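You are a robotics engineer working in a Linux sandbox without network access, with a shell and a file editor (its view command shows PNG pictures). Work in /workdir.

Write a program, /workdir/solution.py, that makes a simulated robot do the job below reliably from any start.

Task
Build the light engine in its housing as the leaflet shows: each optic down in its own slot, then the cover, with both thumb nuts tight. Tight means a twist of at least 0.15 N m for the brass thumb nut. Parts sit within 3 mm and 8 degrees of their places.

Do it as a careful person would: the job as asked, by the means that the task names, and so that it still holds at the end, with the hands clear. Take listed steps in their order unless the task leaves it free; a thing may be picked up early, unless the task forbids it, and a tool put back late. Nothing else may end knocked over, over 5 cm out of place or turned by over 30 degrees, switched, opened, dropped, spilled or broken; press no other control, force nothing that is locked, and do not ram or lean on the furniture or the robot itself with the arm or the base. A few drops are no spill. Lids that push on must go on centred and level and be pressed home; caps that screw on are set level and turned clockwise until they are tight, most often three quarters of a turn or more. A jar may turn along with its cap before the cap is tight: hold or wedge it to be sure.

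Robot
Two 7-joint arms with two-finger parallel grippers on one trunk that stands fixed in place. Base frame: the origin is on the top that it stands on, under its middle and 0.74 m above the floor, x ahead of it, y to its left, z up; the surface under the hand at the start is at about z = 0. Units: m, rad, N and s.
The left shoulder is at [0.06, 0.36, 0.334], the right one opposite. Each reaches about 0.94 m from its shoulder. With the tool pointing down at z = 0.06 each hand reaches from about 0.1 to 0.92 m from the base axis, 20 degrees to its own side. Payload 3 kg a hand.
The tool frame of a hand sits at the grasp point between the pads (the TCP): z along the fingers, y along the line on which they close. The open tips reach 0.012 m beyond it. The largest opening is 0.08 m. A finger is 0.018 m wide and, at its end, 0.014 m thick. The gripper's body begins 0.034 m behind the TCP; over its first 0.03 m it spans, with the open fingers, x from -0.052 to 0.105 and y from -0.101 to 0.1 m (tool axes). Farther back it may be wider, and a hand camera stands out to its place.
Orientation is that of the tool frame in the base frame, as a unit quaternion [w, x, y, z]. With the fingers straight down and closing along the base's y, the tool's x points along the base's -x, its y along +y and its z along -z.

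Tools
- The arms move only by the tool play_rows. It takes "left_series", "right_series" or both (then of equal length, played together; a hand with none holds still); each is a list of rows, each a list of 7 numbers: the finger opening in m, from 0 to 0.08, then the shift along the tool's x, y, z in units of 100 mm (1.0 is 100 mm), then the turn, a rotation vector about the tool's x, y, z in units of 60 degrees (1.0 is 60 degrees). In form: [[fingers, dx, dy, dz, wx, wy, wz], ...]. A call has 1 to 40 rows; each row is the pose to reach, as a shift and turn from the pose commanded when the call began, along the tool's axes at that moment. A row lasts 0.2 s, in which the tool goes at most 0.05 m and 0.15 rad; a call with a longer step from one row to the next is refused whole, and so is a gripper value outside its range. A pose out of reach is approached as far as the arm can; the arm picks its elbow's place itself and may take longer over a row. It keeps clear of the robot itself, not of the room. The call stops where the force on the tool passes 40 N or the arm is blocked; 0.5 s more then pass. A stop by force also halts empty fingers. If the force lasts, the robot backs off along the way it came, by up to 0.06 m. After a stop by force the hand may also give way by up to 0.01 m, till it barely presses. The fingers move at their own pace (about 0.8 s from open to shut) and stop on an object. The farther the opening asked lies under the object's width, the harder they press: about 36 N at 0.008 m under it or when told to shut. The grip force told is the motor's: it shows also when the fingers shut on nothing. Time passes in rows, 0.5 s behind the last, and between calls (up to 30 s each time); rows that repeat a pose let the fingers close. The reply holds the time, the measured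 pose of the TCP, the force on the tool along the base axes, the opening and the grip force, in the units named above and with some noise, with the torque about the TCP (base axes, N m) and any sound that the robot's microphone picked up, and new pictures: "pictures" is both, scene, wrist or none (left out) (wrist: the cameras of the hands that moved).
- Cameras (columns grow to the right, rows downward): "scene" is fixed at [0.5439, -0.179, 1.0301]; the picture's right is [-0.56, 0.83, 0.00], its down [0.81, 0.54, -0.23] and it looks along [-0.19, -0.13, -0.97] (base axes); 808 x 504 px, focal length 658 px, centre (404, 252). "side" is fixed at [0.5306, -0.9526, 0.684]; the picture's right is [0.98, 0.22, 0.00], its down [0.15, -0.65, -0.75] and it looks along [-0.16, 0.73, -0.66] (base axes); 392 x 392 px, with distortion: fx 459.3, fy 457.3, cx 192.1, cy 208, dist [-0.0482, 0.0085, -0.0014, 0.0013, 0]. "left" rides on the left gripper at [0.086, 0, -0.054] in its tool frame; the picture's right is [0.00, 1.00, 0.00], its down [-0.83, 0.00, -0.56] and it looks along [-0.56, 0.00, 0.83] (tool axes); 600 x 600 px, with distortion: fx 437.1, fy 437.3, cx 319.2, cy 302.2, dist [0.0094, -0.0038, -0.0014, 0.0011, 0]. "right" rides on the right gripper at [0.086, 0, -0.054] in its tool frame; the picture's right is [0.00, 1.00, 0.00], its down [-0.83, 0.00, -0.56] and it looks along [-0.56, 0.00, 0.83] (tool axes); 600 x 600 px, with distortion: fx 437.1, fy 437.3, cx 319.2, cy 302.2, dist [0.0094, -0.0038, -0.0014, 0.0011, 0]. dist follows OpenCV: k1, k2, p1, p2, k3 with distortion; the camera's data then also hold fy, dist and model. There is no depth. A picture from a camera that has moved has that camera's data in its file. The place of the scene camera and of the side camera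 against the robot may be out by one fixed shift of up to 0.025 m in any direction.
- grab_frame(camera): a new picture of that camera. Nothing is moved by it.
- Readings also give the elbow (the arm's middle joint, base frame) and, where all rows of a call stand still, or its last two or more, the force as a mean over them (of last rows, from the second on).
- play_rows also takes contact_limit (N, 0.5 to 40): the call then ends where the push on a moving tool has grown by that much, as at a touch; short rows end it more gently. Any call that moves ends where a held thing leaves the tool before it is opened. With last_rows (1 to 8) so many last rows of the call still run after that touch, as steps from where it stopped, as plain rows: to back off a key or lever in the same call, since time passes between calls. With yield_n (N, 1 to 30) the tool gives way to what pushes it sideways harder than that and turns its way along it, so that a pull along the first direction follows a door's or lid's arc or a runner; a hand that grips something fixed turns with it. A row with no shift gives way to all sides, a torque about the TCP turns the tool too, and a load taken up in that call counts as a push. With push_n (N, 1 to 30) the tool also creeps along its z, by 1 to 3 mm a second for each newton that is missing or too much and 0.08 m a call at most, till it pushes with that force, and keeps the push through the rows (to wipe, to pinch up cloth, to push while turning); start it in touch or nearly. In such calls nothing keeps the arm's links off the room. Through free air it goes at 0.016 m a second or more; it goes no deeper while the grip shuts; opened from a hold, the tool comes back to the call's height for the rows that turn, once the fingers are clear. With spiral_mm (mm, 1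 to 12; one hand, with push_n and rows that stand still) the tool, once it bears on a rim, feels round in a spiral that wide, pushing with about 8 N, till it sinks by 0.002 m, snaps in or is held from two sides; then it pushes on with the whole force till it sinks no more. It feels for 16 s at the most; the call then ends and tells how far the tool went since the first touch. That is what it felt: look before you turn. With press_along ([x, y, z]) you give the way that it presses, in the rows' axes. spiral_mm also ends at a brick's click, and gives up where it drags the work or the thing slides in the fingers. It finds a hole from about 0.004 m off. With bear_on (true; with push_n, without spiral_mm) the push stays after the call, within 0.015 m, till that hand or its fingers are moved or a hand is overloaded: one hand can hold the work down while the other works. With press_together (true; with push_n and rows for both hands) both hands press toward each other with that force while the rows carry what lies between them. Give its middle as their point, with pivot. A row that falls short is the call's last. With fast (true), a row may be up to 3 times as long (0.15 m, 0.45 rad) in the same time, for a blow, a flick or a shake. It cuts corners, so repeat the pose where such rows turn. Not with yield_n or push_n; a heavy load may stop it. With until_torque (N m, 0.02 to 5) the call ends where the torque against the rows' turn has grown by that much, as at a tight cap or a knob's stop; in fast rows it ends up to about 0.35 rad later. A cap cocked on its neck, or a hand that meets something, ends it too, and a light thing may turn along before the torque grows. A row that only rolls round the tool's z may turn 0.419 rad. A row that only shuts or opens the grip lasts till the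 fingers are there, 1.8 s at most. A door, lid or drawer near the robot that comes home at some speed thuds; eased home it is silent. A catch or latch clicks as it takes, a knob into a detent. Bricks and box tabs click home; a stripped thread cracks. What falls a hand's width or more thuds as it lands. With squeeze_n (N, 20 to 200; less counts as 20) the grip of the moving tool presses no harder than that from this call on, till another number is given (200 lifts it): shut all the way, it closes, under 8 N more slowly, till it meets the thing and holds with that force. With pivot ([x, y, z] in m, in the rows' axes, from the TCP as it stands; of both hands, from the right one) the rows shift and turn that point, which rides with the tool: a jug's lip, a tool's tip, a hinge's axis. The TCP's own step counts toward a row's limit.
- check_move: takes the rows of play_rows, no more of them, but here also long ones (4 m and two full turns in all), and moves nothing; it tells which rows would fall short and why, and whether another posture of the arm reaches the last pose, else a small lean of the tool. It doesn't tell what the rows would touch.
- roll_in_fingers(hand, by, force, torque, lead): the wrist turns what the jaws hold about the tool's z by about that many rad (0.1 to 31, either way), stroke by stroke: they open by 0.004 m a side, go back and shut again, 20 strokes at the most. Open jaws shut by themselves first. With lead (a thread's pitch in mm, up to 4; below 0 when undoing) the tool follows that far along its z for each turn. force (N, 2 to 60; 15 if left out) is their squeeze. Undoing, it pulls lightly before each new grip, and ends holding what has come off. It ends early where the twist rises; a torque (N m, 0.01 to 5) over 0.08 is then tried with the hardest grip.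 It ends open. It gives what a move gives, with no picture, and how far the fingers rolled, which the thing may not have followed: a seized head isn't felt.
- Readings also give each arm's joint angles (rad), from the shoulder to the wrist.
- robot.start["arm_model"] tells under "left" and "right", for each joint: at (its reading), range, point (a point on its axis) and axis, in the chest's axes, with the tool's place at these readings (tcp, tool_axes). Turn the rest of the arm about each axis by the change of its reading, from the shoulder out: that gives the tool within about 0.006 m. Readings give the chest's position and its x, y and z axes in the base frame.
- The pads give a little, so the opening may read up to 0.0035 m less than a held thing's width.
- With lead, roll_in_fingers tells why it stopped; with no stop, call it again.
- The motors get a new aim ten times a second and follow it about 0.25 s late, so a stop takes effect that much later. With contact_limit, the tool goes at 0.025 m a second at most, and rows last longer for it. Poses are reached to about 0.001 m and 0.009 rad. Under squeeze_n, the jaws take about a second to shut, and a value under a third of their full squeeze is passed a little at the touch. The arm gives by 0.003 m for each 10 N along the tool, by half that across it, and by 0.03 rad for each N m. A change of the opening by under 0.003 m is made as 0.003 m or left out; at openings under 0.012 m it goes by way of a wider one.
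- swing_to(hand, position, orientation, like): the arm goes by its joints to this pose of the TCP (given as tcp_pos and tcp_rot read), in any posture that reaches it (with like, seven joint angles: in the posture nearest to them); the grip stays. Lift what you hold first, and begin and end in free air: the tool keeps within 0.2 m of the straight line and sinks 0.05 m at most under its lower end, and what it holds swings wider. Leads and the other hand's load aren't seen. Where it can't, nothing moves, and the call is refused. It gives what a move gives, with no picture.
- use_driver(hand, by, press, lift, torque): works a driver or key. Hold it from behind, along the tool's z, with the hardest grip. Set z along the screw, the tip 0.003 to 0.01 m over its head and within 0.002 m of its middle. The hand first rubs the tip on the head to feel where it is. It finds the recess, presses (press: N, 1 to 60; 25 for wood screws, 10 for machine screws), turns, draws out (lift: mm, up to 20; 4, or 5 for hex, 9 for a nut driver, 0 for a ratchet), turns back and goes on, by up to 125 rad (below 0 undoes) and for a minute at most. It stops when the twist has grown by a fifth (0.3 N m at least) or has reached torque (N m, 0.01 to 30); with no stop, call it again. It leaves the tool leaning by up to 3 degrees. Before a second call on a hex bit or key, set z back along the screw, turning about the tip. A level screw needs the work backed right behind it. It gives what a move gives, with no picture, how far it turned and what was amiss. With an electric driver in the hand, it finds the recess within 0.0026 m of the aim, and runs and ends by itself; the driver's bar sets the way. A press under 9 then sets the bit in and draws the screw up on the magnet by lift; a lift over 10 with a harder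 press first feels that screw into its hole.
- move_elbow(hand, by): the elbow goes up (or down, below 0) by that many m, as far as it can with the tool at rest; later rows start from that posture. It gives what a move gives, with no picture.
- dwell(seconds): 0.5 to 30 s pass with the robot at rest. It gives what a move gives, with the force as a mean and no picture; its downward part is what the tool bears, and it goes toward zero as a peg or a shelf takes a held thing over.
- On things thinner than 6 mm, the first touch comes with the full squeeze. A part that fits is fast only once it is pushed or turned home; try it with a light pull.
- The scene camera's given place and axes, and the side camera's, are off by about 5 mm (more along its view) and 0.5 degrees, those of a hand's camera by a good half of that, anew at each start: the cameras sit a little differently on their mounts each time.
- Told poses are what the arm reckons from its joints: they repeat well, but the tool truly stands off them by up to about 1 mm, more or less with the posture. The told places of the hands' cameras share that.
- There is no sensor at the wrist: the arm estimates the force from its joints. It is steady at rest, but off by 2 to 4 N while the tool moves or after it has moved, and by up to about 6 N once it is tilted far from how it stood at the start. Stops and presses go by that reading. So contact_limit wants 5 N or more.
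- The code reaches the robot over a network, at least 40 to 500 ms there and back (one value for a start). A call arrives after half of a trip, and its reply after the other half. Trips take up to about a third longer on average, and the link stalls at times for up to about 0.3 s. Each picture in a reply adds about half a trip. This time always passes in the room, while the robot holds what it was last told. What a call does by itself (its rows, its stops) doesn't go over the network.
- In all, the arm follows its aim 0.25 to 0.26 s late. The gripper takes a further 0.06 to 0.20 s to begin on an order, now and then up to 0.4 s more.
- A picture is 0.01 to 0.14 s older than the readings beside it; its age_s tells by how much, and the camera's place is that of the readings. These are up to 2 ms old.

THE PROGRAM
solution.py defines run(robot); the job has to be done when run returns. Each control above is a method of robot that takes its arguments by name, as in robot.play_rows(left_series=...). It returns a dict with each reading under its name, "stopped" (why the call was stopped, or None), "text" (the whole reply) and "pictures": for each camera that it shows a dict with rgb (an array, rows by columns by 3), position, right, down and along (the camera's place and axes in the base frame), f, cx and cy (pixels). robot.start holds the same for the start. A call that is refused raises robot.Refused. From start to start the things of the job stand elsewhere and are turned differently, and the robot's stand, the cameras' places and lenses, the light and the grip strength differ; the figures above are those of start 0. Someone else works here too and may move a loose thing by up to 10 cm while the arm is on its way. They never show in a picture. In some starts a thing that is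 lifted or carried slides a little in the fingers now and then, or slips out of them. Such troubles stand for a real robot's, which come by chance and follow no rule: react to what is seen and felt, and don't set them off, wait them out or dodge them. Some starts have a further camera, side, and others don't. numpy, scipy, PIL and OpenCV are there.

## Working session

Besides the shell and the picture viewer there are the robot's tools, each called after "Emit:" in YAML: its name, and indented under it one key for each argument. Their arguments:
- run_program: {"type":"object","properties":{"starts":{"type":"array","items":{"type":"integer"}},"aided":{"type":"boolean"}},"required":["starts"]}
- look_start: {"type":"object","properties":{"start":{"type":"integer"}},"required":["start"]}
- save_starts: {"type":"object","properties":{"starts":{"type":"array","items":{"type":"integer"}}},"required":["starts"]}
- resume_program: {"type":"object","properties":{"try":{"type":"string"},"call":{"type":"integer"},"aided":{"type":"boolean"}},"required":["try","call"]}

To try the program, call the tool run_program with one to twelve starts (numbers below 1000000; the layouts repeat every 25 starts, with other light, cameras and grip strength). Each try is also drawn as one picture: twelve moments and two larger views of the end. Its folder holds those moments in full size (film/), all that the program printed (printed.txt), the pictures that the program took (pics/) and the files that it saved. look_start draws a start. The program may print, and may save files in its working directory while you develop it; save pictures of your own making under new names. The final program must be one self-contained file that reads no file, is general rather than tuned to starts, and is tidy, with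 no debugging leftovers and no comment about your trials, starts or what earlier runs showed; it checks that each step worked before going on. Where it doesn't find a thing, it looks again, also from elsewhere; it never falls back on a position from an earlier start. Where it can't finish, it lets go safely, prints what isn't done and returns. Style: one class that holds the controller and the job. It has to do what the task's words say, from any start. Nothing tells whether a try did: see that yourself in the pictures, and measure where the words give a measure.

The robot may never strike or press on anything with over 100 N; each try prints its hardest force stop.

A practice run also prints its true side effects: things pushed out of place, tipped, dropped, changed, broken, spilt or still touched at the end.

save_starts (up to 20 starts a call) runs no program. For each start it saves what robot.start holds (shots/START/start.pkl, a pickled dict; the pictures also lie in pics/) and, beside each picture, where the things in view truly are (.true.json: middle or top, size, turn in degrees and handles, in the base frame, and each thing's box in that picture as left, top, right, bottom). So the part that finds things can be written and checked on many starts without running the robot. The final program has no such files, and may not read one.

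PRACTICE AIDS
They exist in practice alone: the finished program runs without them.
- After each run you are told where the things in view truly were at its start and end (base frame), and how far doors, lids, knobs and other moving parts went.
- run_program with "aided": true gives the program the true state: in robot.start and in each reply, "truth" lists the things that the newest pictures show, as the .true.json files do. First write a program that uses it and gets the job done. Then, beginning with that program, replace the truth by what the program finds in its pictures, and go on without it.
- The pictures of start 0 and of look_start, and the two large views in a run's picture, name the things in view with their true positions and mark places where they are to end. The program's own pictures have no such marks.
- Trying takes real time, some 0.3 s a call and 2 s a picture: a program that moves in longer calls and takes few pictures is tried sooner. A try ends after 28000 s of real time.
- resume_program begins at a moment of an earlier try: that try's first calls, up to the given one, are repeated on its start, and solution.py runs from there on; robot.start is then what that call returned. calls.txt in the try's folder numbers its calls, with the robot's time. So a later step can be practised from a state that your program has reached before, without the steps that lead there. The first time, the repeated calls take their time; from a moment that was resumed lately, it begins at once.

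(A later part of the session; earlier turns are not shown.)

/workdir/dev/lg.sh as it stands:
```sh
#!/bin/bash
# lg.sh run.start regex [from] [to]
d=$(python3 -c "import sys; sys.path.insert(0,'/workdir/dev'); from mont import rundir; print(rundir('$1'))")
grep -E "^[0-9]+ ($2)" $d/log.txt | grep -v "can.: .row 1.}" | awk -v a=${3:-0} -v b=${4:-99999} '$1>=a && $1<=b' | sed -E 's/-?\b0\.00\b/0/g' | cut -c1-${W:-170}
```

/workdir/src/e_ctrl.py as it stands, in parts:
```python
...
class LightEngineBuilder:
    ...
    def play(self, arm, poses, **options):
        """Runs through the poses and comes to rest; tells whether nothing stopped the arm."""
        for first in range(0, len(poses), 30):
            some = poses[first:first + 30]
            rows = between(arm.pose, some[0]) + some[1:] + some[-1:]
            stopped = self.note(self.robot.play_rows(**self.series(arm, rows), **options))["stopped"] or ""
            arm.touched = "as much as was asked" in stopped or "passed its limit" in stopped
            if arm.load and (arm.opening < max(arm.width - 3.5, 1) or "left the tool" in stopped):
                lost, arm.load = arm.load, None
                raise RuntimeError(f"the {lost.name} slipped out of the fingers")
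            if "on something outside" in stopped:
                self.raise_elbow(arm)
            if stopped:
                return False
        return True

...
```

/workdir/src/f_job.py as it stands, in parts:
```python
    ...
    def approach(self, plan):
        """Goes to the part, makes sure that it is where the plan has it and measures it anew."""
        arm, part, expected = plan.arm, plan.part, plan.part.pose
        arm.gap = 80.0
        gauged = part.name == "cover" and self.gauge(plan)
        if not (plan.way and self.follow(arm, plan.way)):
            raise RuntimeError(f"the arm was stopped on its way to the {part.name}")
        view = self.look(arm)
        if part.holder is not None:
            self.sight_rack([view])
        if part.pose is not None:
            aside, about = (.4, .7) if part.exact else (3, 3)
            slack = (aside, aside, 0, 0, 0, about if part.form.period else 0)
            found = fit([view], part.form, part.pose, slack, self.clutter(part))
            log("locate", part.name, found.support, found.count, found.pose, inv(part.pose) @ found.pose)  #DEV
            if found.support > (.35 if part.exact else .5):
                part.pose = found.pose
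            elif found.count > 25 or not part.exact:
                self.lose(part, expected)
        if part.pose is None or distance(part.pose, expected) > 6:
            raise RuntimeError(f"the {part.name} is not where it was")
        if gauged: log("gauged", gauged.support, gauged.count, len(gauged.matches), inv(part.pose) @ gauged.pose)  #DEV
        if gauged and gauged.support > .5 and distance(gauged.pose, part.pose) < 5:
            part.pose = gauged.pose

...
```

Emit:
run_program:
  starts: [92,94,97,98,99,100,102,107,113,118,120,126]

```text
start 92: the program ran to its end; ended at 1968 s after 708 calls; force stops 0; side effects: none; picture: runs/057_start92/film.png
truly, at the start (base frame, m): ultraviolet filter middle [0.598, -0.372, 0.027], turned -52.0 degrees; lens array middle [0.522, -0.431, 0.027], turned -52.0 degrees; lens array middle [0.588, -0.464, 0.027], turned -52.0 degrees; polarising converter middle [0.664, -0.405, 0.027], turned -52.0 degrees; condenser middle [0.512, -0.523, 0.027], turned -52.0 degrees; yellow colour splitter middle [0.563, -0.483, 0.027], turned -52.0 degrees; pink colour splitter middle [0.548, -0.412, 0.027], turned -52.0 degrees; fold mirror middle [0.472, -0.471, 0.027], turned -52.0 degrees; fold mirror middle [0.639, -0.425, 0.027], turned -52.0 degrees; fold mirror middle [0.623, -0.353, 0.027], turned -52.0 degrees; relay lens middle [0.573, -0.392, 0.027], turned -52.0 degrees; blue picture panel middle [0.613, -0.444, 0.034], turned -52.0 degrees; green picture panel middle [0.497, -0.451, 0.034], turned -52.0 degrees; red picture panel middle [0.537, -0.503, 0.034], turned -52.0 degrees; cross prism middle [0.254, -0.345, 0.017], turned 71.0 degrees; flanged objective middle [0.207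, -0.203, 0.02], turned 166.0 degrees
truly, at the end (base frame, m): ultraviolet filter middle [0.279, -0.099, 0.031], turned 45.0 degrees; lens array middle [0.297, -0.117, 0.031], turned 45.0 degrees; lens array middle [0.313, -0.134, 0.031], turned 45.0 degrees; polarising converter middle [0.33, -0.151, 0.031], turned 45.0 degrees; condenser middle [0.349, -0.168, 0.031], turned 45.0 degrees; yellow colour splitter middle [0.379, -0.199, 0.031], turned -90.0 degrees; pink colour splitter middle [0.417, -0.237, 0.031], turned -90.0 degrees; fold mirror middle [0.331, -0.247, 0.031], turned -90.0 degrees; fold mirror middle [0.454, -0.274, 0.031], turned -90.0 degrees; fold mirror middle [0.406, -0.322, 0.031], turned 0.0 degrees; relay lens middle [0.43, -0.299, 0.031], turned -45.0 degrees; blue picture panel middle [0.351, -0.268, 0.038], turned 45.0 degrees; green picture panel middle [0.385, -0.268, 0.038], turned -44.0 degrees; red picture panel middle [0.385, -0.302, 0.038], turned 45.0 degrees; cross prism middle [0.368, -0.285, 0.029], turned 45.0 degrees; flanged objective middle [0.331, -0.322, 0.032], turned -45.0 degrees
All optics sit in their slots, the cover is on and both thumb nuts are tight.

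start 94: the program ran to its end; ended at 1460 s after 682 calls; force stops 0; side effects: none; picture: runs/057_start94/film.png
truly, at the start (base frame, m): ultraviolet filter middle [0.585, -0.369, 0.027], turned -41.0 degrees; lens array middle [0.523, -0.442, 0.027], turned -41.0 degrees; lens array middle [0.594, -0.461, 0.027], turned -41.0 degrees; polarising converter middle [0.656, -0.388, 0.027], turned -41.0 degrees; condenser middle [0.531, -0.533, 0.027], turned -41.0 degrees; yellow colour splitter middle [0.573, -0.485, 0.027], turned -41.0 degrees; pink colour splitter middle [0.544, -0.418, 0.027], turned -41.0 degrees; fold mirror middle [0.481, -0.49, 0.027], turned -41.0 degrees; fold mirror middle [0.635, -0.412, 0.027], turned -41.0 degrees; fold mirror middle [0.606, -0.345, 0.027], turned -41.0 degrees; relay lens middle [0.564, -0.393, 0.027], turned -41.0 degrees; blue picture panel middle [0.614, -0.436, 0.034], turned -41.0 degrees; green picture panel middle [0.502, -0.466, 0.034], turned -41.0 degrees; red picture panel middle [0.552, -0.509, 0.034], turned -41.0 degrees; cross prism middle [0.525, -0.228, 0.017], turned -114.0 degrees; flanged objective middle [0.327, -0.44, 0.02], turned -29.0 degrees
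truly, at the end (base frame, m): ultraviolet filter middle [0.28, -0.1, 0.031], turned 45.0 degrees; lens array middle [0.297, -0.117, 0.031], turned 45.0 degrees; lens array middle [0.314, -0.134, 0.031], turned 45.0 degrees; polarising converter middle [0.33, -0.15, 0.031], turned 45.0 degrees; condenser middle [0.349, -0.169, 0.031], turned 45.0 degrees; yellow colour splitter middle [0.379, -0.199, 0.031], turned -90.0 degrees; pink colour splitter middle [0.416, -0.237, 0.031], turned -90.0 degrees; fold mirror middle [0.331, -0.247, 0.031], turned -90.0 degrees; fold mirror middle [0.454, -0.274, 0.031], turned -90.0 degrees; fold mirror middle [0.406, -0.322, 0.031], turned 0.0 degrees; relay lens middle [0.43, -0.299, 0.031], turned -45.0 degrees; blue picture panel middle [0.351, -0.268, 0.038], turned 45.0 degrees; green picture panel middle [0.386, -0.268, 0.038], turned -45.0 degrees; red picture panel middle [0.386, -0.302, 0.038], turned 45.0 degrees; cross prism middle [0.369, -0.285, 0.029], turned -135.0 degrees; flanged objective middle [0.331, -0.323, 0.032], turned -45.0 degrees
All optics sit in their slots, the cover is on and both thumb nuts are tight.

start 97: the program ran to its end; ended at 1955 s after 815 calls; force stops 0; side effects: none; picture: runs/057_start97/film.png
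truly, at the start (base frame, m): ultraviolet filter middle [0.526, -0.386, 0.027], turned -48.0 degrees; lens array middle [0.455, -0.45, 0.027], turned -48.0 degrees; lens array middle [0.523, -0.478, 0.027], turned -48.0 degrees; polarising converter middle [0.594, -0.413, 0.027], turned -48.0 degrees; condenser middle [0.452, -0.542, 0.027], turned -48.0 degrees; yellow colour splitter middle [0.499, -0.499, 0.027], turned -48.0 degrees; pink colour splitter middle [0.479, -0.429, 0.027], turned -48.0 degrees; fold mirror middle [0.407, -0.493, 0.027], turned -48.0 degrees; fold mirror middle [0.57, -0.435, 0.027], turned -48.0 degrees; fold mirror middle [0.55, -0.365, 0.027], turned -48.0 degrees; relay lens middle [0.502, -0.408, 0.027], turned -48.0 degrees; blue picture panel middle [0.547, -0.456, 0.034], turned -48.0 degrees; green picture panel middle [0.431, -0.472, 0.034], turned -48.0 degrees; red picture panel middle [0.476, -0.521, 0.034], turned -48.0 degrees; cross prism middle [0.258, -0.213, 0.017], turned 112.0 degrees; flanged objective middle [0.156, -0.143, 0.02], turned -44.0 degrees
truly, at the end (base frame, m): ultraviolet filter middle [0.279, -0.1, 0.031], turned 45.0 degrees; lens array middle [0.297, -0.117, 0.031], turned 45.0 degrees; lens array middle [0.313, -0.133, 0.031], turned 45.0 degrees; polarising converter middle [0.331, -0.151, 0.031], turned 45.0 degrees; condenser middle [0.349, -0.169, 0.031], turned 45.0 degrees; yellow colour splitter middle [0.379, -0.199, 0.031], turned -90.0 degrees; pink colour splitter middle [0.416, -0.237, 0.031], turned -90.0 degrees; fold mirror middle [0.331, -0.247, 0.031], turned -90.0 degrees; fold mirror middle [0.454, -0.275, 0.031], turned -90.0 degrees; fold mirror middle [0.406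, -0.322, 0.031], turned 0.0 degrees; relay lens middle [0.43, -0.299, 0.031], turned -45.0 degrees; blue picture panel middle [0.352, -0.268, 0.038], turned 45.0 degrees; green picture panel middle [0.385, -0.268, 0.038], turned -45.0 degrees; red picture panel middle [0.385, -0.302, 0.038], turned 45.0 degrees; cross prism middle [0.368, -0.285, 0.029], turned 45.0 degrees; flanged objective middle [0.331, -0.323, 0.032], turned -45.0 degrees
All optics sit in their slots, the cover is on and both thumb nuts are tight.

start 98: the program ran to its end; ended at 3889 s after 1604 calls; force stops 0; side effects: none; picture: runs/057_start98/film.png
truly, at the start (base frame, m): ultraviolet filter middle [0.554, -0.34, 0.027], turned -48.0 degrees; lens array middle [0.482, -0.404, 0.027], turned -48.0 degrees; lens array middle [0.55, -0.431, 0.027], turned -48.0 degrees; polarising converter middle [0.622, -0.367, 0.027], turned -48.0 degrees; condenser middle [0.479, -0.496, 0.027], turned -48.0 degrees; yellow colour splitter middle [0.527, -0.453, 0.027], turned -48.0 degrees; pink colour splitter middle [0.506, -0.382, 0.027], turned -48.0 degrees; fold mirror middle [0.435, -0.446, 0.027], turned -48.0 degrees; fold mirror middle [0.598, -0.389, 0.027], turned -48.0 degrees; fold mirror middle [0.578, -0.318, 0.027], turned -48.0 degrees; relay lens middle [0.53, -0.361, 0.027], turned -48.0 degrees; blue picture panel middle [0.574, -0.41, 0.034], turned -48.0 degrees; green picture panel middle [0.459, -0.425, 0.034], turned -48.0 degrees; red picture panel middle [0.503, -0.474, 0.034], turned -48.0 degrees; cross prism middle [0.196, -0.225, 0.017], turned -143.0 degrees; flanged objective middle [0.422, -0.134, 0.02], turned 29.0 degrees
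truly, at the end (base frame, m): ultraviolet filter middle [0.279, -0.1, 0.031], turned 45.0 degrees; lens array middle [0.297, -0.117, 0.031], turned 45.0 degrees; lens array middle [0.313, -0.133, 0.031], turned 45.0 degrees; polarising converter middle [0.331, -0.151, 0.031], turned 45.0 degrees; condenser middle [0.349, -0.169, 0.031], turned 45.0 degrees; yellow colour splitter middle [0.379, -0.199, 0.031], turned -90.0 degrees; pink colour splitter middle [0.416, -0.237, 0.031], turned -91.0 degrees; fold mirror middle [0.331, -0.247, 0.031], turned -90.0 degrees; fold mirror middle [0.454, -0.275, 0.031], turned -90.0 degrees; fold mirror middle [0.406, -0.323, 0.031], turned 0.0 degrees; relay lens middle [0.43, -0.299, 0.031], turned -45.0 degrees; blue picture panel middle [0.351, -0.267, 0.038], turned 45.0 degrees; green picture panel middle [0.385, -0.269, 0.038], turned -45.0 degrees; red picture panel middle [0.385, -0.302, 0.038], turned 45.0 degrees; cross prism middle [0.368, -0.285, 0.029], turned -135.0 degrees; flanged objective middle [0.331, -0.323, 0.032], turned -45.0 degrees
All optics sit in their slots, the cover is on and both thumb nuts are tight.

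start 99: the program ran to its end; ended at 1791 s after 782 calls; force stops 0; side effects: none; picture: runs/057_start99/film.png
truly, at the start (base frame, m): ultraviolet filter middle [0.611, -0.422, 0.027], turned -77.0 degrees; lens array middle [0.517, -0.443, 0.027], turned -77.0 degrees; lens array middle [0.563, -0.501, 0.027], turned -77.0 degrees; polarising converter middle [0.656, -0.48, 0.027], turned -77.0 degrees; condenser middle [0.469, -0.522, 0.027], turned -77.0 degrees; yellow colour splitter middle [0.531, -0.508, 0.027], turned -77.0 degrees; pink colour splitter middle [0.548, -0.436, 0.027], turned -77.0 degrees; fold mirror middle [0.454, -0.457, 0.027], turned -77.0 degrees; fold mirror middle [0.625, -0.487, 0.027], turned -77.0 degrees; fold mirror middle [0.642, -0.415, 0.027], turned -77.0 degrees; relay lens middle [0.579, -0.429, 0.027], turned -77.0 degrees; blue picture panel middle [0.594, -0.494, 0.034], turned -77.0 degrees; green picture panel middle [0.486, -0.45, 0.034], turned -77.0 degrees; red picture panel middle [0.5, -0.515, 0.034], turned -77.0 degrees; cross prism middle [0.143, -0.239, 0.017], turned 139.0 degrees; flanged objective middle [0.17, -0.159, 0.02], turned 59.0 degrees
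truly, at the end (base frame, m): ultraviolet filter middle [0.279, -0.1, 0.031], turned 45.0 degrees; lens array middle [0.296, -0.117, 0.031], turned 45.0 degrees; lens array middle [0.313, -0.134, 0.031], turned 45.0 degrees; polarising converter middle [0.331, -0.151, 0.031], turned 45.0 degrees; condenser middle [0.349, -0.169, 0.031], turned 45.0 degrees; yellow colour splitter middle [0.379, -0.2, 0.031], turned -90.0 degrees; pink colour splitter middle [0.416, -0.237, 0.031], turned -90.0 degrees; fold mirror middle [0.331, -0.247, 0.031], turned -90.0 degrees; fold mirror middle [0.454, -0.275, 0.031], turned -90.0 degrees; fold mirror middle [0.406, -0.322, 0.031], turned 0.0 degrees; relay lens middle [0.43, -0.299, 0.031], turned -45.0 degrees; blue picture panel middle [0.351, -0.268, 0.038], turned -135.0 degrees; green picture panel middle [0.385, -0.268, 0.038], turned -44.0 degrees; red picture panel middle [0.385, -0.302, 0.038], turned -135.0 degrees; cross prism middle [0.369, -0.285, 0.029], turned -45.0 degrees; flanged objective middle [0.331, -0.323, 0.032], turned -45.0 degrees
All optics sit in their slots, the cover is on and both thumb nuts are tight.

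start 100: the program ran to its end; ended at 1689 s after 780 calls; force stops 1, the hardest at 40 N; side effects: none; picture: runs/057_start100/film.png
truly, at the start (base frame, m): ultraviolet filter middle [0.593, -0.366, 0.027], turned -55.0 degrees; lens array middle [0.514, -0.421, 0.027], turned -55.0 degrees; lens array middle [0.578, -0.457, 0.027], turned -55.0 degrees; polarising converter middle [0.657, -0.402, 0.027], turned -55.0 degrees; condenser middle [0.499, -0.512, 0.027], turned -55.0 degrees; yellow colour splitter middle [0.552, -0.475, 0.027], turned -55.0 degrees; pink colour splitter middle [0.54, -0.403, 0.027], turned -55.0 degrees; fold mirror middle [0.462, -0.458, 0.027], turned -55.0 degrees; fold mirror middle [0.631, -0.42, 0.027], turned -55.0 degrees; fold mirror middle [0.619, -0.348, 0.027], turned -55.0 degrees; relay lens middle [0.566, -0.384, 0.027], turned -55.0 degrees; blue picture panel middle [0.604, -0.438, 0.034], turned -55.0 degrees; green picture panel middle [0.488, -0.439, 0.034], turned -55.0 degrees; red picture panel middle [0.526, -0.493, 0.034], turned -55.0 degrees; cross prism middle [0.211, -0.432, 0.017], turned -13.0 degrees; flanged objective middle [0.327, -0.057, 0.02], turned 4.0 degrees
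truly, at the end (base frame, m): ultraviolet filter middle [0.279, -0.099, 0.031], turned 44.0 degrees; lens array middle [0.296, -0.117, 0.031], turned 45.0 degrees; lens array middle [0.314, -0.134, 0.031], turned 45.0 degrees; polarising converter middle [0.33, -0.151, 0.031], turned 45.0 degrees; condenser middle [0.349, -0.169, 0.031], turned 45.0 degrees; yellow colour splitter middle [0.379, -0.199, 0.031], turned -90.0 degrees; pink colour splitter middle [0.416, -0.237, 0.031], turned -90.0 degrees; fold mirror middle [0.331, -0.247, 0.031], turned 90.0 degrees; fold mirror middle [0.454, -0.275, 0.031], turned -90.0 degrees; fold mirror middle [0.406, -0.323, 0.031], turned 0.0 degrees; relay lens middle [0.43, -0.299, 0.031], turned -45.0 degrees; blue picture panel middle [0.351, -0.268, 0.038], turned -135.0 degrees; green picture panel middle [0.385, -0.268, 0.038], turned -45.0 degrees; red picture panel middle [0.385, -0.302, 0.038], turned 45.0 degrees; cross prism middle [0.368, -0.285, 0.029], turned 45.0 degrees; flanged objective middle [0.331, -0.322, 0.032], turned -45.0 degrees
All optics sit in their slots, the cover is on and both thumb nuts are tight.

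start 102: the program ran to its end; ended at 1935 s after 851 calls; force stops 0; side effects: none; picture: runs/057_start102/film.png
truly, at the start (base frame, m): ultraviolet filter middle [0.504, -0.415, 0.027], turned -68.0 degrees; lens array middle [0.415, -0.451, 0.027], turned -68.0 degrees; lens array middle [0.469, -0.5, 0.027], turned -68.0 degrees; polarising converter middle [0.558, -0.465, 0.027], turned -68.0 degrees; condenser middle [0.38, -0.536, 0.027], turned -68.0 degrees; yellow colour splitter middle [0.439, -0.512, 0.027], turned -68.0 degrees; pink colour splitter middle [0.444, -0.439, 0.027], turned -68.0 degrees; fold mirror middle [0.355, -0.474, 0.027], turned -68.0 degrees; fold mirror middle [0.528, -0.477, 0.027], turned -68.0 degrees; fold mirror middle [0.534, -0.404, 0.027], turned -68.0 degrees; relay lens middle [0.474, -0.427, 0.027], turned -68.0 degrees; blue picture panel middle [0.499, -0.489, 0.034], turned -68.0 degrees; green picture panel middle [0.385, -0.463, 0.034], turned -68.0 degrees; red picture panel middle [0.409, -0.524, 0.034], turned -68.0 degrees; cross prism middle [0.512, -0.19, 0.017], turned -15.0 degrees; flanged objective middle [0.538, -0.257, 0.02], turned 114.0 degrees
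truly, at the end (base frame, m): ultraviolet filter middle [0.279, -0.1, 0.031], turned 45.0 degrees; lens array middle [0.296, -0.117, 0.031], turned 45.0 degrees; lens array middle [0.313, -0.133, 0.031], turned 45.0 degrees; polarising converter middle [0.331, -0.151, 0.031], turned 45.0 degrees; condenser middle [0.348, -0.169, 0.031], turned 45.0 degrees; yellow colour splitter middle [0.379, -0.2, 0.031], turned -90.0 degrees; pink colour splitter middle [0.416, -0.237, 0.031], turned -90.0 degrees; fold mirror middle [0.331, -0.247, 0.031], turned 90.0 degrees; fold mirror middle [0.454, -0.275, 0.031], turned -90.0 degrees; fold mirror middle [0.405, -0.323, 0.031], turned 0.0 degrees; relay lens middle [0.43, -0.299, 0.031], turned -45.0 degrees; blue picture panel middle [0.352, -0.268, 0.038], turned 45.0 degrees; green picture panel middle [0.386, -0.268, 0.038], turned -45.0 degrees; red picture panel middle [0.385, -0.302, 0.038], turned 45.0 degrees; cross prism middle [0.368, -0.285, 0.029], turned -45.0 degrees; flanged objective middle [0.331, -0.322, 0.032], turned -46.0 degrees
All optics sit in their slots, the cover is on and both thumb nuts are tight.

start 107: the program ran to its end; ended at 1793 s after 720 calls; force stops 0; side effects: none; picture: runs/057_start107/film.png
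truly, at the start (base frame, m): ultraviolet filter middle [0.567, -0.426, 0.027], turned -65.0 degrees; lens array middle [0.48, -0.466, 0.027], turned -65.0 degrees; lens array middle [0.536, -0.513, 0.027], turned -65.0 degrees; polarising converter middle [0.624, -0.473, 0.027], turned -65.0 degrees; condenser middle [0.449, -0.553, 0.027], turned -65.0 degrees; yellow colour splitter middle [0.507, -0.526, 0.027], turned -65.0 degrees; pink colour splitter middle [0.509, -0.453, 0.027], turned -65.0 degrees; fold mirror middle [0.421, -0.493, 0.027], turned -65.0 degrees; fold mirror middle [0.594, -0.486, 0.027], turned -65.0 degrees; fold mirror middle [0.596, -0.413, 0.027], turned -65.0 degrees; relay lens middle [0.538, -0.439, 0.027], turned -65.0 degrees; blue picture panel middle [0.565, -0.5, 0.034], turned -65.0 degrees; green picture panel middle [0.451, -0.479, 0.034], turned -65.0 degrees; red picture panel middle [0.478, -0.539, 0.034], turned -65.0 degrees; cross prism middle [0.317, -0.425, 0.017], turned 119.0 degrees; flanged objective middle [0.275, -0.362, 0.02], turned 3.0 degrees
truly, at the end (base frame, m): ultraviolet filter middle [0.279, -0.1, 0.031], turned 45.0 degrees; lens array middle [0.297, -0.117, 0.031], turned 45.0 degrees; lens array middle [0.313, -0.134, 0.031], turned 45.0 degrees; polarising converter middle [0.33, -0.15, 0.031], turned 45.0 degrees; condenser middle [0.349, -0.169, 0.031], turned 45.0 degrees; yellow colour splitter middle [0.379, -0.199, 0.031], turned -90.0 degrees; pink colour splitter middle [0.417, -0.237, 0.031], turned -90.0 degrees; fold mirror middle [0.331, -0.247, 0.031], turned -90.0 degrees; fold mirror middle [0.454, -0.275, 0.031], turned -90.0 degrees; fold mirror middle [0.405, -0.322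, 0.031], turned 0.0 degrees; relay lens middle [0.43, -0.299, 0.031], turned -45.0 degrees; blue picture panel middle [0.351, -0.268, 0.038], turned -135.0 degrees; green picture panel middle [0.385, -0.268, 0.038], turned -45.0 degrees; red picture panel middle [0.386, -0.302, 0.038], turned 45.0 degrees; cross prism middle [0.368, -0.285, 0.029], turned 135.0 degrees; flanged objective middle [0.331, -0.322, 0.032], turned -45.0 degrees
All optics sit in their slots, the cover is on and both thumb nuts are tight.

start 113: the program ran to its end; ended at 1847 s after 789 calls; force stops 0; side effects: none; picture: runs/057_start113/film.png
truly, at the start (base frame, m): ultraviolet filter middle [0.562, -0.328, 0.027], turned -59.0 degrees; lens array middle [0.48, -0.377, 0.027], turned -59.0 degrees; lens array middle [0.541, -0.417, 0.027], turned -59.0 degrees; polarising converter middle [0.623, -0.367, 0.027], turned -59.0 degrees; condenser middle [0.459, -0.467, 0.027], turned -59.0 degrees; yellow colour splitter middle [0.514, -0.434, 0.027], turned -59.0 degrees; pink colour splitter middle [0.507, -0.361, 0.027], turned -59.0 degrees; fold mirror middle [0.425, -0.411, 0.027], turned -59.0 degrees; fold mirror middle [0.596, -0.384, 0.027], turned -59.0 degrees; fold mirror middle [0.589, -0.311, 0.027], turned -59.0 degrees; relay lens middle [0.534, -0.344, 0.027], turned -59.0 degrees; blue picture panel middle [0.569, -0.401, 0.034], turned -59.0 degrees; green picture panel middle [0.452, -0.394, 0.034], turned -59.0 degrees; red picture panel middle [0.487, -0.45, 0.034], turned -59.0 degrees; cross prism middle [0.45, -0.115, 0.017], turned -63.0 degrees; flanged objective middle [0.056, 0.098, 0.02], turned -177.0 degrees
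truly, at the end (base frame, m): ultraviolet filter middle [0.244, -0.064, 0.031], turned 45.0 degrees; lens array middle [0.261, -0.081, 0.031], turned 45.0 degrees; lens array middle [0.278, -0.098, 0.031], turned 45.0 degrees; polarising converter middle [0.295, -0.115, 0.031], turned 45.0 degrees; condenser middle [0.313, -0.134, 0.031], turned 45.0 degrees; yellow colour splitter middle [0.344, -0.164, 0.031], turned -90.0 degrees; pink colour splitter middle [0.382, -0.202, 0.031], turned -90.0 degrees; fold mirror middle [0.296, -0.212, 0.031], turned -90.0 degrees; fold mirror middle [0.418, -0.239, 0.031], turned -90.0 degrees; fold mirror middle [0.371, -0.287, 0.031], turned 0.0 degrees; relay lens middle [0.394, -0.263, 0.031], turned -45.0 degrees; blue picture panel middle [0.317, -0.233, 0.038], turned 45.0 degrees; green picture panel middle [0.35, -0.232, 0.038], turned -45.0 degrees; red picture panel middle [0.35, -0.267, 0.038], turned 45.0 degrees; cross prism middle [0.333, -0.249, 0.029], turned -45.0 degrees; flanged objective middle [0.296, -0.287, 0.032], turned -45.0 degrees
All optics sit in their slots, the cover is on and both thumb nuts are tight.

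start 118: the program ran to its end; ended at 2341 s after 951 calls; force stops 0; side effects: none; picture: runs/057_start118/film.png
truly, at the start (base frame, m): ultraviolet filter middle [0.526, -0.409, 0.027], turned -14.0 degrees; lens array middle [0.503, -0.502, 0.027], turned -14.0 degrees; lens array middle [0.575, -0.487, 0.027], turned -14.0 degrees; polarising converter middle [0.598, -0.394, 0.027], turned -14.0 degrees; condenser middle [0.551, -0.58, 0.027], turned -14.0 degrees; yellow colour splitter middle [0.567, -0.518, 0.027], turned -14.0 degrees; pink colour splitter middle [0.511, -0.471, 0.027], turned -14.0 degrees; fold mirror middle [0.487, -0.564, 0.027], turned -14.0 degrees; fold mirror middle [0.59, -0.425, 0.027], turned -14.0 degrees; fold mirror middle [0.534, -0.378, 0.027], turned -14.0 degrees; relay lens middle [0.518, -0.44, 0.027], turned -14.0 degrees; blue picture panel middle [0.582, -0.456, 0.034], turned -14.0 degrees; green picture panel middle [0.495, -0.533, 0.034], turned -14.0 degrees; red picture panel middle [0.559, -0.549, 0.034], turned -14.0 degrees; cross prism middle [0.372, -0.431, 0.017], turned 2.0 degrees; flanged objective middle [0.2, -0.383, 0.02], turned -11.0 degrees
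truly, at the end (base frame, m): ultraviolet filter middle [0.279, -0.1, 0.031], turned 45.0 degrees; lens array middle [0.297, -0.117, 0.031], turned 45.0 degrees; lens array middle [0.313, -0.134, 0.031], turned 45.0 degrees; polarising converter middle [0.331, -0.151, 0.031], turned 45.0 degrees; condenser middle [0.348, -0.169, 0.031], turned 45.0 degrees; yellow colour splitter middle [0.379, -0.2, 0.031], turned 90.0 degrees; pink colour splitter middle [0.417, -0.237, 0.031], turned 90.0 degrees; fold mirror middle [0.331, -0.247, 0.031], turned 90.0 degrees; fold mirror middle [0.454, -0.275, 0.031], turned 90.0 degrees; fold mirror middle [0.405, -0.323, 0.031], turned 0.0 degrees; relay lens middle [0.429, -0.299, 0.031], turned -45.0 degrees; blue picture panel middle [0.351, -0.268, 0.038], turned 45.0 degrees; green picture panel middle [0.385, -0.268, 0.038], turned -45.0 degrees; red picture panel middle [0.385, -0.302, 0.038], turned 45.0 degrees; cross prism middle [0.368, -0.285, 0.029], turned 45.0 degrees; flanged objective middle [0.331, -0.322, 0.032], turned -45.0 degrees
All optics sit in their slots, the cover is on and both thumb nuts are tight.

start 120: the program ran to its end; ended at 1888 s after 820 calls; force stops 0; side effects: none; picture: runs/057_start120/film.png
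truly, at the start (base frame, m): ultraviolet filter middle [0.554, -0.346, 0.027], turned -36.0 degrees; lens array middle [0.497, -0.424, 0.027], turned -36.0 degrees; lens array middle [0.57, -0.436, 0.027], turned -36.0 degrees; polarising converter middle [0.626, -0.358, 0.027], turned -36.0 degrees; condenser middle [0.514, -0.514, 0.027], turned -36.0 degrees; yellow colour splitter middle [0.551, -0.462, 0.027], turned -36.0 degrees; pink colour splitter middle [0.516, -0.398, 0.027], turned -36.0 degrees; fold mirror middle [0.46, -0.476, 0.027], turned -36.0 degrees; fold mirror middle [0.607, -0.384, 0.027], turned -36.0 degrees; fold mirror middle [0.572, -0.32, 0.027], turned -36.0 degrees; relay lens middle [0.535, -0.372, 0.027], turned -36.0 degrees; blue picture panel middle [0.588, -0.41, 0.034], turned -36.0 degrees; green picture panel middle [0.479, -0.45, 0.034], turned -36.0 degrees; red picture panel middle [0.532, -0.488, 0.034], turned -36.0 degrees; cross prism middle [0.209, -0.331, 0.017], turned 3.0 degrees; flanged objective middle [0.476, -0.178, 0.02], turned -134.0 degrees
truly, at the end (base frame, m): ultraviolet filter middle [0.28, -0.1, 0.031], turned 45.0 degrees; lens array middle [0.296, -0.117, 0.031], turned 45.0 degrees; lens array middle [0.313, -0.133, 0.031], turned 45.0 degrees; polarising converter middle [0.33, -0.15, 0.031], turned 45.0 degrees; condenser middle [0.349, -0.169, 0.031], turned 45.0 degrees; yellow colour splitter middle [0.379, -0.199, 0.031], turned 90.0 degrees; pink colour splitter middle [0.416, -0.237, 0.031], turned -90.0 degrees; fold mirror middle [0.331, -0.247, 0.031], turned 90.0 degrees; fold mirror middle [0.454, -0.274, 0.031], turned -90.0 degrees; fold mirror middle [0.406, -0.322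, 0.031], turned 0.0 degrees; relay lens middle [0.43, -0.298, 0.031], turned -45.0 degrees; blue picture panel middle [0.352, -0.268, 0.038], turned 45.0 degrees; green picture panel middle [0.386, -0.268, 0.038], turned -45.0 degrees; red picture panel middle [0.386, -0.302, 0.038], turned 45.0 degrees; cross prism middle [0.368, -0.285, 0.029], turned 45.0 degrees; flanged objective middle [0.331, -0.323, 0.032], turned -45.0 degrees
All optics sit in their slots, the cover is on and both thumb nuts are tight.

start 126: the program ran to its end; ended at 3078 s after 1387 calls; force stops 0; side effects: none; picture: runs/057_start126/film.png
truly, at the start (base frame, m): ultraviolet filter middle [0.179, 0.046, 0.027], turned -137.0 degrees; lens array middle [0.113, 0.116, 0.027], turned -137.0 degrees; lens array middle [0.087, 0.047, 0.027], turned -137.0 degrees; polarising converter middle [0.152, -0.023, 0.027], turned -137.0 degrees; condenser middle [0.021, 0.118, 0.027], turned -137.0 degrees; yellow colour splitter middle [0.065, 0.071, 0.027], turned -137.0 degrees; pink colour splitter middle [0.135, 0.092, 0.027], turned -137.0 degrees; fold mirror middle [0.07, 0.163, 0.027], turned -137.0 degrees; fold mirror middle [0.13, 0.001, 0.027], turned -137.0 degrees; fold mirror middle [0.2, 0.022, 0.027], turned -137.0 degrees; relay lens middle [0.157, 0.069, 0.027], turned -137.0 degrees; blue picture panel middle [0.109, 0.024, 0.034], turned -137.0 degrees; green picture panel middle [0.091, 0.139, 0.034], turned -137.0 degrees; red picture panel middle [0.043, 0.094, 0.034], turned -137.0 degrees; cross prism middle [0.141, 0.218, 0.017], turned -116.0 degrees; flanged objective middle [0.236, 0.38, 0.02], turned -133.0 degrees
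truly, at the end (base frame, m): ultraviolet filter middle [0.466, 0.286, 0.031], turned -45.0 degrees; lens array middle [0.449, 0.269, 0.031], turned 135.0 degrees; lens array middle [0.432, 0.253, 0.031], turned -45.0 degrees; polarising converter middle [0.416, 0.235, 0.031], turned -45.0 degrees; condenser middle [0.397, 0.217, 0.031], turned -45.0 degrees; yellow colour splitter middle [0.366, 0.186, 0.031], turned -180.0 degrees; pink colour splitter middle [0.329, 0.15, 0.031], turned 180.0 degrees; fold mirror middle [0.319, 0.235, 0.031], turned 0.0 degrees; fold mirror middle [0.291, 0.112, 0.031], turned -180.0 degrees; fold mirror middle [0.244, 0.16, 0.031], turned -90.0 degrees; relay lens middle [0.268, 0.136, 0.031], turned -135.0 degrees; blue picture panel middle [0.298, 0.214, 0.038], turned -45.0 degrees; green picture panel middle [0.298, 0.18, 0.038], turned -135.0 degrees; red picture panel middle [0.264, 0.18, 0.038], turned 135.0 degrees; cross prism middle [0.281, 0.198, 0.029], turned -135.0 degrees; flanged objective middle [0.244, 0.235, 0.032], turned -135.0 degrees
All optics sit in their slots, the cover is on and both thumb nuts are tight.
```

```bash
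cd /workdir; for s in 92 94 97 98 99 100 102 107 113 118 120 126; do echo "== $s: $(grep -E '^[0-9]+ SETBACK' runs/057_start$s/log.txt | sed -E 's/SETBACK the //; s/ out of the fingers//; s/is not where it was/moved?/' | tr '\n' ';') $(grep END runs/057_start$s/log.txt | sed -E 's/.*wall/wall/')"; done; W=150 dev/lg.sh 57.98 "STEP|found|SETBACK|clearing" | sed -n 1,70p
```

```text
== 92: 504 nut moved?; wall 222.40
== 94:  wall 269.73
== 97: 717 nut slipped; wall 259.81
== 98: 389 converter slipped;560 cover slipped;630 fingers did not close on the cover;698 fingers did not close on the cover;774 fingers did not close on the cover;979 cover slipped;1024 cover slipped;1065 cover slipped;1193 arm was stopped on its way to the nut;1277 nut slipped;1304 fingers did not close on the nut;1331 fingers did not close on the nut;1365 nut slipped; wall 353.19
== 99: 280 pink splitter slipped; wall 250.50
== 100:  wall 274.52
== 102: 456 cover slipped;488 cover moved?;691 nut slipped; wall 276.65
== 107:  wall 341.11
== 113: 587 cover slipped; wall 270.05
== 118: 73 prism slipped;215 mirror does not go into its place;335 pink splitter slipped;433 lens array slipped;531 converter slipped;713 nut moved?;866 nut moved?; wall 248.63
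== 120: 263 mirror slipped;595 nut moved?;634 nut moved?; wall 286.56
== 126: 252 fingers did not close on the mirror;555 yellow splitter slipped;697 yellow splitter does not go into its place;913 arm was stopped while it carried the condenser; wall 329.44
59 STEP prism
81 STEP red panel
106 STEP green panel
127 STEP blue panel
148 STEP mirror
169 STEP mirror
192 STEP mirror
219 STEP relay lens
240 STEP pink splitter
261 STEP yellow splitter
282 STEP lens array
303 STEP lens array
328 STEP ultraviolet filter
352 STEP condenser
376 STEP converter
389 SETBACK the converter slipped out of the fingers
407 found converter slant 0 [238.01 122.20 26.18] holder  
428 STEP objective
531 STEP cover
560 SETBACK the cover slipped out of the fingers
588 found cover slant 174 [-197.92 -47.79 12.14]   
630 SETBACK the fingers did not close on the cover
656 found cover slant 174 [-197.97 -47.96 11.70]   
698 SETBACK the fingers did not close on the cover
725 found cover slant 174 [-197.90 -47.93 12.03]   
774 SETBACK the fingers did not close on the cover
801 found cover slant 174 [-198.00 -47.82 12.15]   
870 found cover slant 180 [122.99 -167.24 9.25]   
915 found cover slant 139 [297.02 -216.94 10.50]   
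958 found cover slant 139 [307.21 -115.56 10.32]   
979 SETBACK the cover slipped out of the fingers
997 found cover slant 139 [305.84 -119.89 10.32]   
1024 SETBACK the cover slipped out of the fingers
1042 found cover slant 90 [240.86 -162.62 23.16]   
1065 SETBACK the cover slipped out of the fingers
1083 found cover slant 0 [238.37 -179.53 9.16]   
1110 STEP nut
1174 STEP nut
1193 SETBACK the arm was stopped on its way to the nut
1256 found nut slant 0 [-300.01 179.55 8.18]   
1277 SETBACK the nut slipped out of the fingers
1295 found nut slant 0 [-178.62 186.58 8.05]   
1304 SETBACK the fingers did not close on the nut
1322 found nut slant 0 [-178.68 186.44 8.05]   
1331 SETBACK the fingers did not close on the nut
1349 found nut slant 0 [-178.66 186.50 8.05]   
1365 SETBACK the nut slipped out of the fingers
1396 found nut slant 180 [-202.71 190.55 8.07]   
1450 found nut slant 180 [-299.56 180.37 8.18]   
1492 found nut slant 90 [299.24 -149.65 11.11]   
1527 found nut slant 0 [-300.52 180.53 8.18]   
```

```bash
cd /workdir && W=230 dev/lg.sh 57.98 "." 1174 1200; echo ...; W=200 dev/lg.sh 57.98 "option|STOP|closing|gripped|jam|extra|locate|elbow|unro|unw" 1256 1366
```

```text
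1174 STEP nut
1174 unwind [-0.007, -0.188, 1.051, 2.894, 0.449, 0.372, -2.578] [-47.72 34.16 -5.61]
1177 unwound [-0.597, -0.428, 0.215, 2.381, 0.098, 1.182, -0.082]
1180 short (row 20: the arm would meet the other arm; short by 0.023 m and 0.087 rad; no clear posture reaches the last pose from h
1181 short (row 18: the arm would meet the other arm; short by 0.019 m and 0.052 rad; no clear posture reaches the last pose from h
1182 short (row 18: the arm would meet the other arm; short by 0.019 m and 0.035 rad; no clear posture reaches the last pose from h
1182 takes nut 0 341
1183 short (row 11: the arm would meet the other arm; short by 0.003 m and 0.0 rad; no clear posture reaches the last pose from her
1184 short (row 18: the arm would meet the other arm; short by 0.02 m and 0.052 rad; no clear posture reaches the last pose from he
1185 short (row 18: the arm would meet the other arm; short by 0.016 m and 0.052 rad; no clear posture reaches the last pose from h
1186 short (row 21: the arm would meet the robot's body; short by 0.016 m and 0.0 rad; no clear posture reaches the last pose from 
1187 short (row 25: the arm would meet the robot's body; short by 0.005 m and 0.0 rad; another posture of the arm reaches the last 
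1189 option left nut 30.10 [2.50 0 21.50 | 180.00 15.00 0] 23.00 [-78, 677, 22, -40, -15, -1] [-53, 378, 22, -52, -15, 2]
1193 STOP stopped in row 6 (right hand): the arm was blocked; the commanded pose is now the measured one
1193 extra {'the right upper arm leant on something, up to 15 N': ''}
1193 SETBACK the arm was stopped on its way to the nut
1194 short (row 6: the arm would meet the other arm; short by 0.01 m and 0.122 rad; no clear posture reaches the last pose from her
1195 short (row 3: the arm would meet the other arm; short by 0.018 m and 0.087 rad; no clear posture reaches the last pose from he
1196 short (row 4: the arm would meet the other arm; short by 0.007 m and 0.052 rad; no clear posture reaches the last pose from he
1196 takes nut 0 341
1197 short (row 3: the arm would meet the other arm; short by 0.017 m and 0.087 rad; no clear posture reaches the last pose from he
1198 short (row 6: the arm would meet the other arm; short by 0.01 m and 0.14 rad; no clear posture reaches the last pose from here
1199 short (row 4: the arm would meet the other arm; short by 0.005 m and 0.052 rad; no clear posture reaches the last pose from he
1200 short (row 11: the arm would meet the robot's body; short by 0.006 m and 0.0 rad; no clear posture reaches the last pose from 
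...
1263 option right nut 18.22 [0 0 16.50 | 180.00 0 30.00] 22 [62, 471, 17, -60, 0, 0] [8, 423, 71, -8, 0, 0]
1265 locate nut 0.94 140 [282.34 55.00 0.10 | 0 0 -162.99] [0.82 -0.67 0 | 0 0 0]
1269 closing 23.20 23.10 [0.10 0.20 -0.10]
1270 closing 20.00 20.70 [-0.10 0 0]
1271 closing 16.80 20.70 [-0.10 0 -0.10]
1272 gripped 20.70 [-0.70 -0.40 1.60] [-0.05 0.38 -0.60 | -0.20 0.17 0.34]
1275 STOP stopped in row 8 (right hand): the held thing left the tool; the commanded pose is now the measured one
1297 option right nut 21.45 [0 0 16.50 | -180.00 0 -120.00] 22 [47, 458, 17, -25, 0, 0] [8, 423, 71, -8, 0, 0]
1299 locate nut 0.96 140 [374.08 -26.40 0.10 | 0 0 7.05] [-0.07 -0.14 0 | 0 0 0]
1302 STOP touch
1302 gripped 28.20 [-0.60 -1.40 1.80] [-0.61 -0.41 -9.20 | 0 -0.41 0.15]
1324 option right nut 31.18 [0 0 16.50 | 180.00 0 180.00] 22 [47, 458, 17, -65, 0, 0] [8, 423, 71, -8, 0, 0]
1326 locate nut 0.97 142 [373.89 -26.51 0.10 | 0 0 26.36] [-0.19 -0.13 0 | 0 0 0]
1329 STOP touch
1329 gripped 28.20 [-1.50 -1.30 2.10] [-0.24 0.22 -6.10 | -0.51 -0.35 0.12]
1351 option right nut 38.69 [0 0 16.50 | -180.00 0 -150.00] 22 [47, 458, 17, -49, 0, 0] [8, 423, 71, -8, 0, 0]
1353 locate nut 0.97 140 [373.80 -26.54 0.10 | 0 0 12.97] [-0.30 -0.21 0 | 0 0 0]
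1357 closing 23.20 23.50 [0.20 0.10 -2.20]
1358 closing 20.00 20.70 [2.00 0.60 -3.90]
1359 closing 16.80 20.70 [1.30 0.40 -3.70]
1360 gripped 20.70 [-0.50 -1.50 0.90] [0.05 0.38 -0.50 | 0.02 -0.36 0.26]
1363 STOP stopped in row 7 (right hand): the held thing left the tool; the commanded pose is now the measured one
```

```bash
cd /workdir && W=230 dev/lg.sh 57.126 "option|STOP|closing|gripped|jam|extra|locate|elbow|unro|unw|rack" 238 253; echo ...; W=250 dev/lg.sh 57.126 "option|STOP|gripped|jam|extra|elbow|unro|unw|short|found|SETB|lowered" 880 935
```

```text
239 extra {'right hand out of reach, approached as far as the arm can': "row 3 (row 3: the arm would meet the robot's body; short by 0.024 m and 0.07 rad)"}
239 unroll [2.484, -0.105, -0.953, 2.545, -0.497, 0.55, -1.543] [87.29 476.53 206.50 67.18 -9.51 -9.15] 358.10
240 unrolled [2.484, -0.105, -0.953, 2.545, -0.497, 0.55, -1.543] [0 0 0 | 0 0 0] 358.10 79.80
241 extra {'right hand out of reach, approached as far as the arm can': "row 1 (row 1: the arm would meet the robot's body; short by 0.033 m and 0.105 rad)"}
241 unroll [2.482, -0.106, -0.951, 2.545, -0.497, 0.55, -1.543] [87.28 476.54 206.70 67.19 -9.62 -9.18] 359.40
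242 unrolled [2.482, -0.106, -0.951, 2.545, -0.497, 0.55, -1.543] [0 0 0 | 0 0 0] 359.40 79.80
243 rack 0.91 787 [111.37 70.64 -0.18 | 0 0 -137.11]
243 locate mirror 0.81 112 [69.92 163.21 7.82 | 0 0 -137.45] [0.37 -0.04 0 | 0 0 -0.34]
245 extra {'right hand out of reach, approached as far as the arm can': "row 1 (row 1: the arm would meet the robot's body; short by 0.019 m and 0.052 rad)"}
246 extra {'right hand out of reach, approached as far as the arm can': "row 5 (row 5: the arm would meet the robot's body; short by 0.003 m and 0.0 rad)"}
247 extra {'right hand out of reach, approached as far as the arm can': "row 1 (row 1: the arm would meet the robot's body; short by 0.027 m and 0.07 rad)"}
248 closing 6.20 6.00 [0.10 0.10 -0.60]
249 closing 3.00 11.10 [0.10 0.30 -0.60]
250 gripped 0 [-0.80 1.20 0.20] [21.17 40.70 -156.85 | -0.64 -1.62 21.32]
...
880 unwind [-1.026, 0.22, 1.185, 2.552, -0.415, 0.719, -0.009] [12.85 67.85 -7.58]
880 elbow left [-1.026, 0.22, 1.185, 2.552, -0.415, 0.719, -0.009] 69.47 [-74.68 -220.73 636.16]
884 unwound [-0.93, -0.445, 0.325, 2.379, 0.15, 1.189, -0.133]
888 option right condenser 44.63 [0 0 30.00 | 180.00 -15.00 0] 8 [95, 480, 37, -97, 12, 9] [60, 668, 42, 30, -15, 4]
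891 unroll [0.838, 0.209, 0.613, 2.395, 0.079, 0.737, 0.668] [86.10 467.98 137.80 -89.96 10.34 8.61] 1670.90
892 unrolled [1.321, 0.173, 0.138, 2.389, 0.218, 0.754, 0.567] [-0.21 0.39 -0.55 | 0.02 0.01 -0.15] 1672.70 80.10
900 gripped 8.10 [-0.40 1.30 -2.40] [0.09 -0.17 -0.82 | -0.25 -0.01 0.38]
902 short (row 16: the arm would meet the other arm; short by 0.008 m and 0.035 rad; another posture of the arm reaches the last p
903 short (row 16: the arm would meet the other arm; short by 0.008 m and 0.035 rad; another posture of the arm reaches the last p
911 lowered -0.41 [0.35 -0.93 0.52 | 0.07 0.24 -0.29] [-1.60 0.80 -1.80] [1.087, 0.382, -0.176, 2.527]
913 SETBACK the arm was stopped while it carried the condenser
```

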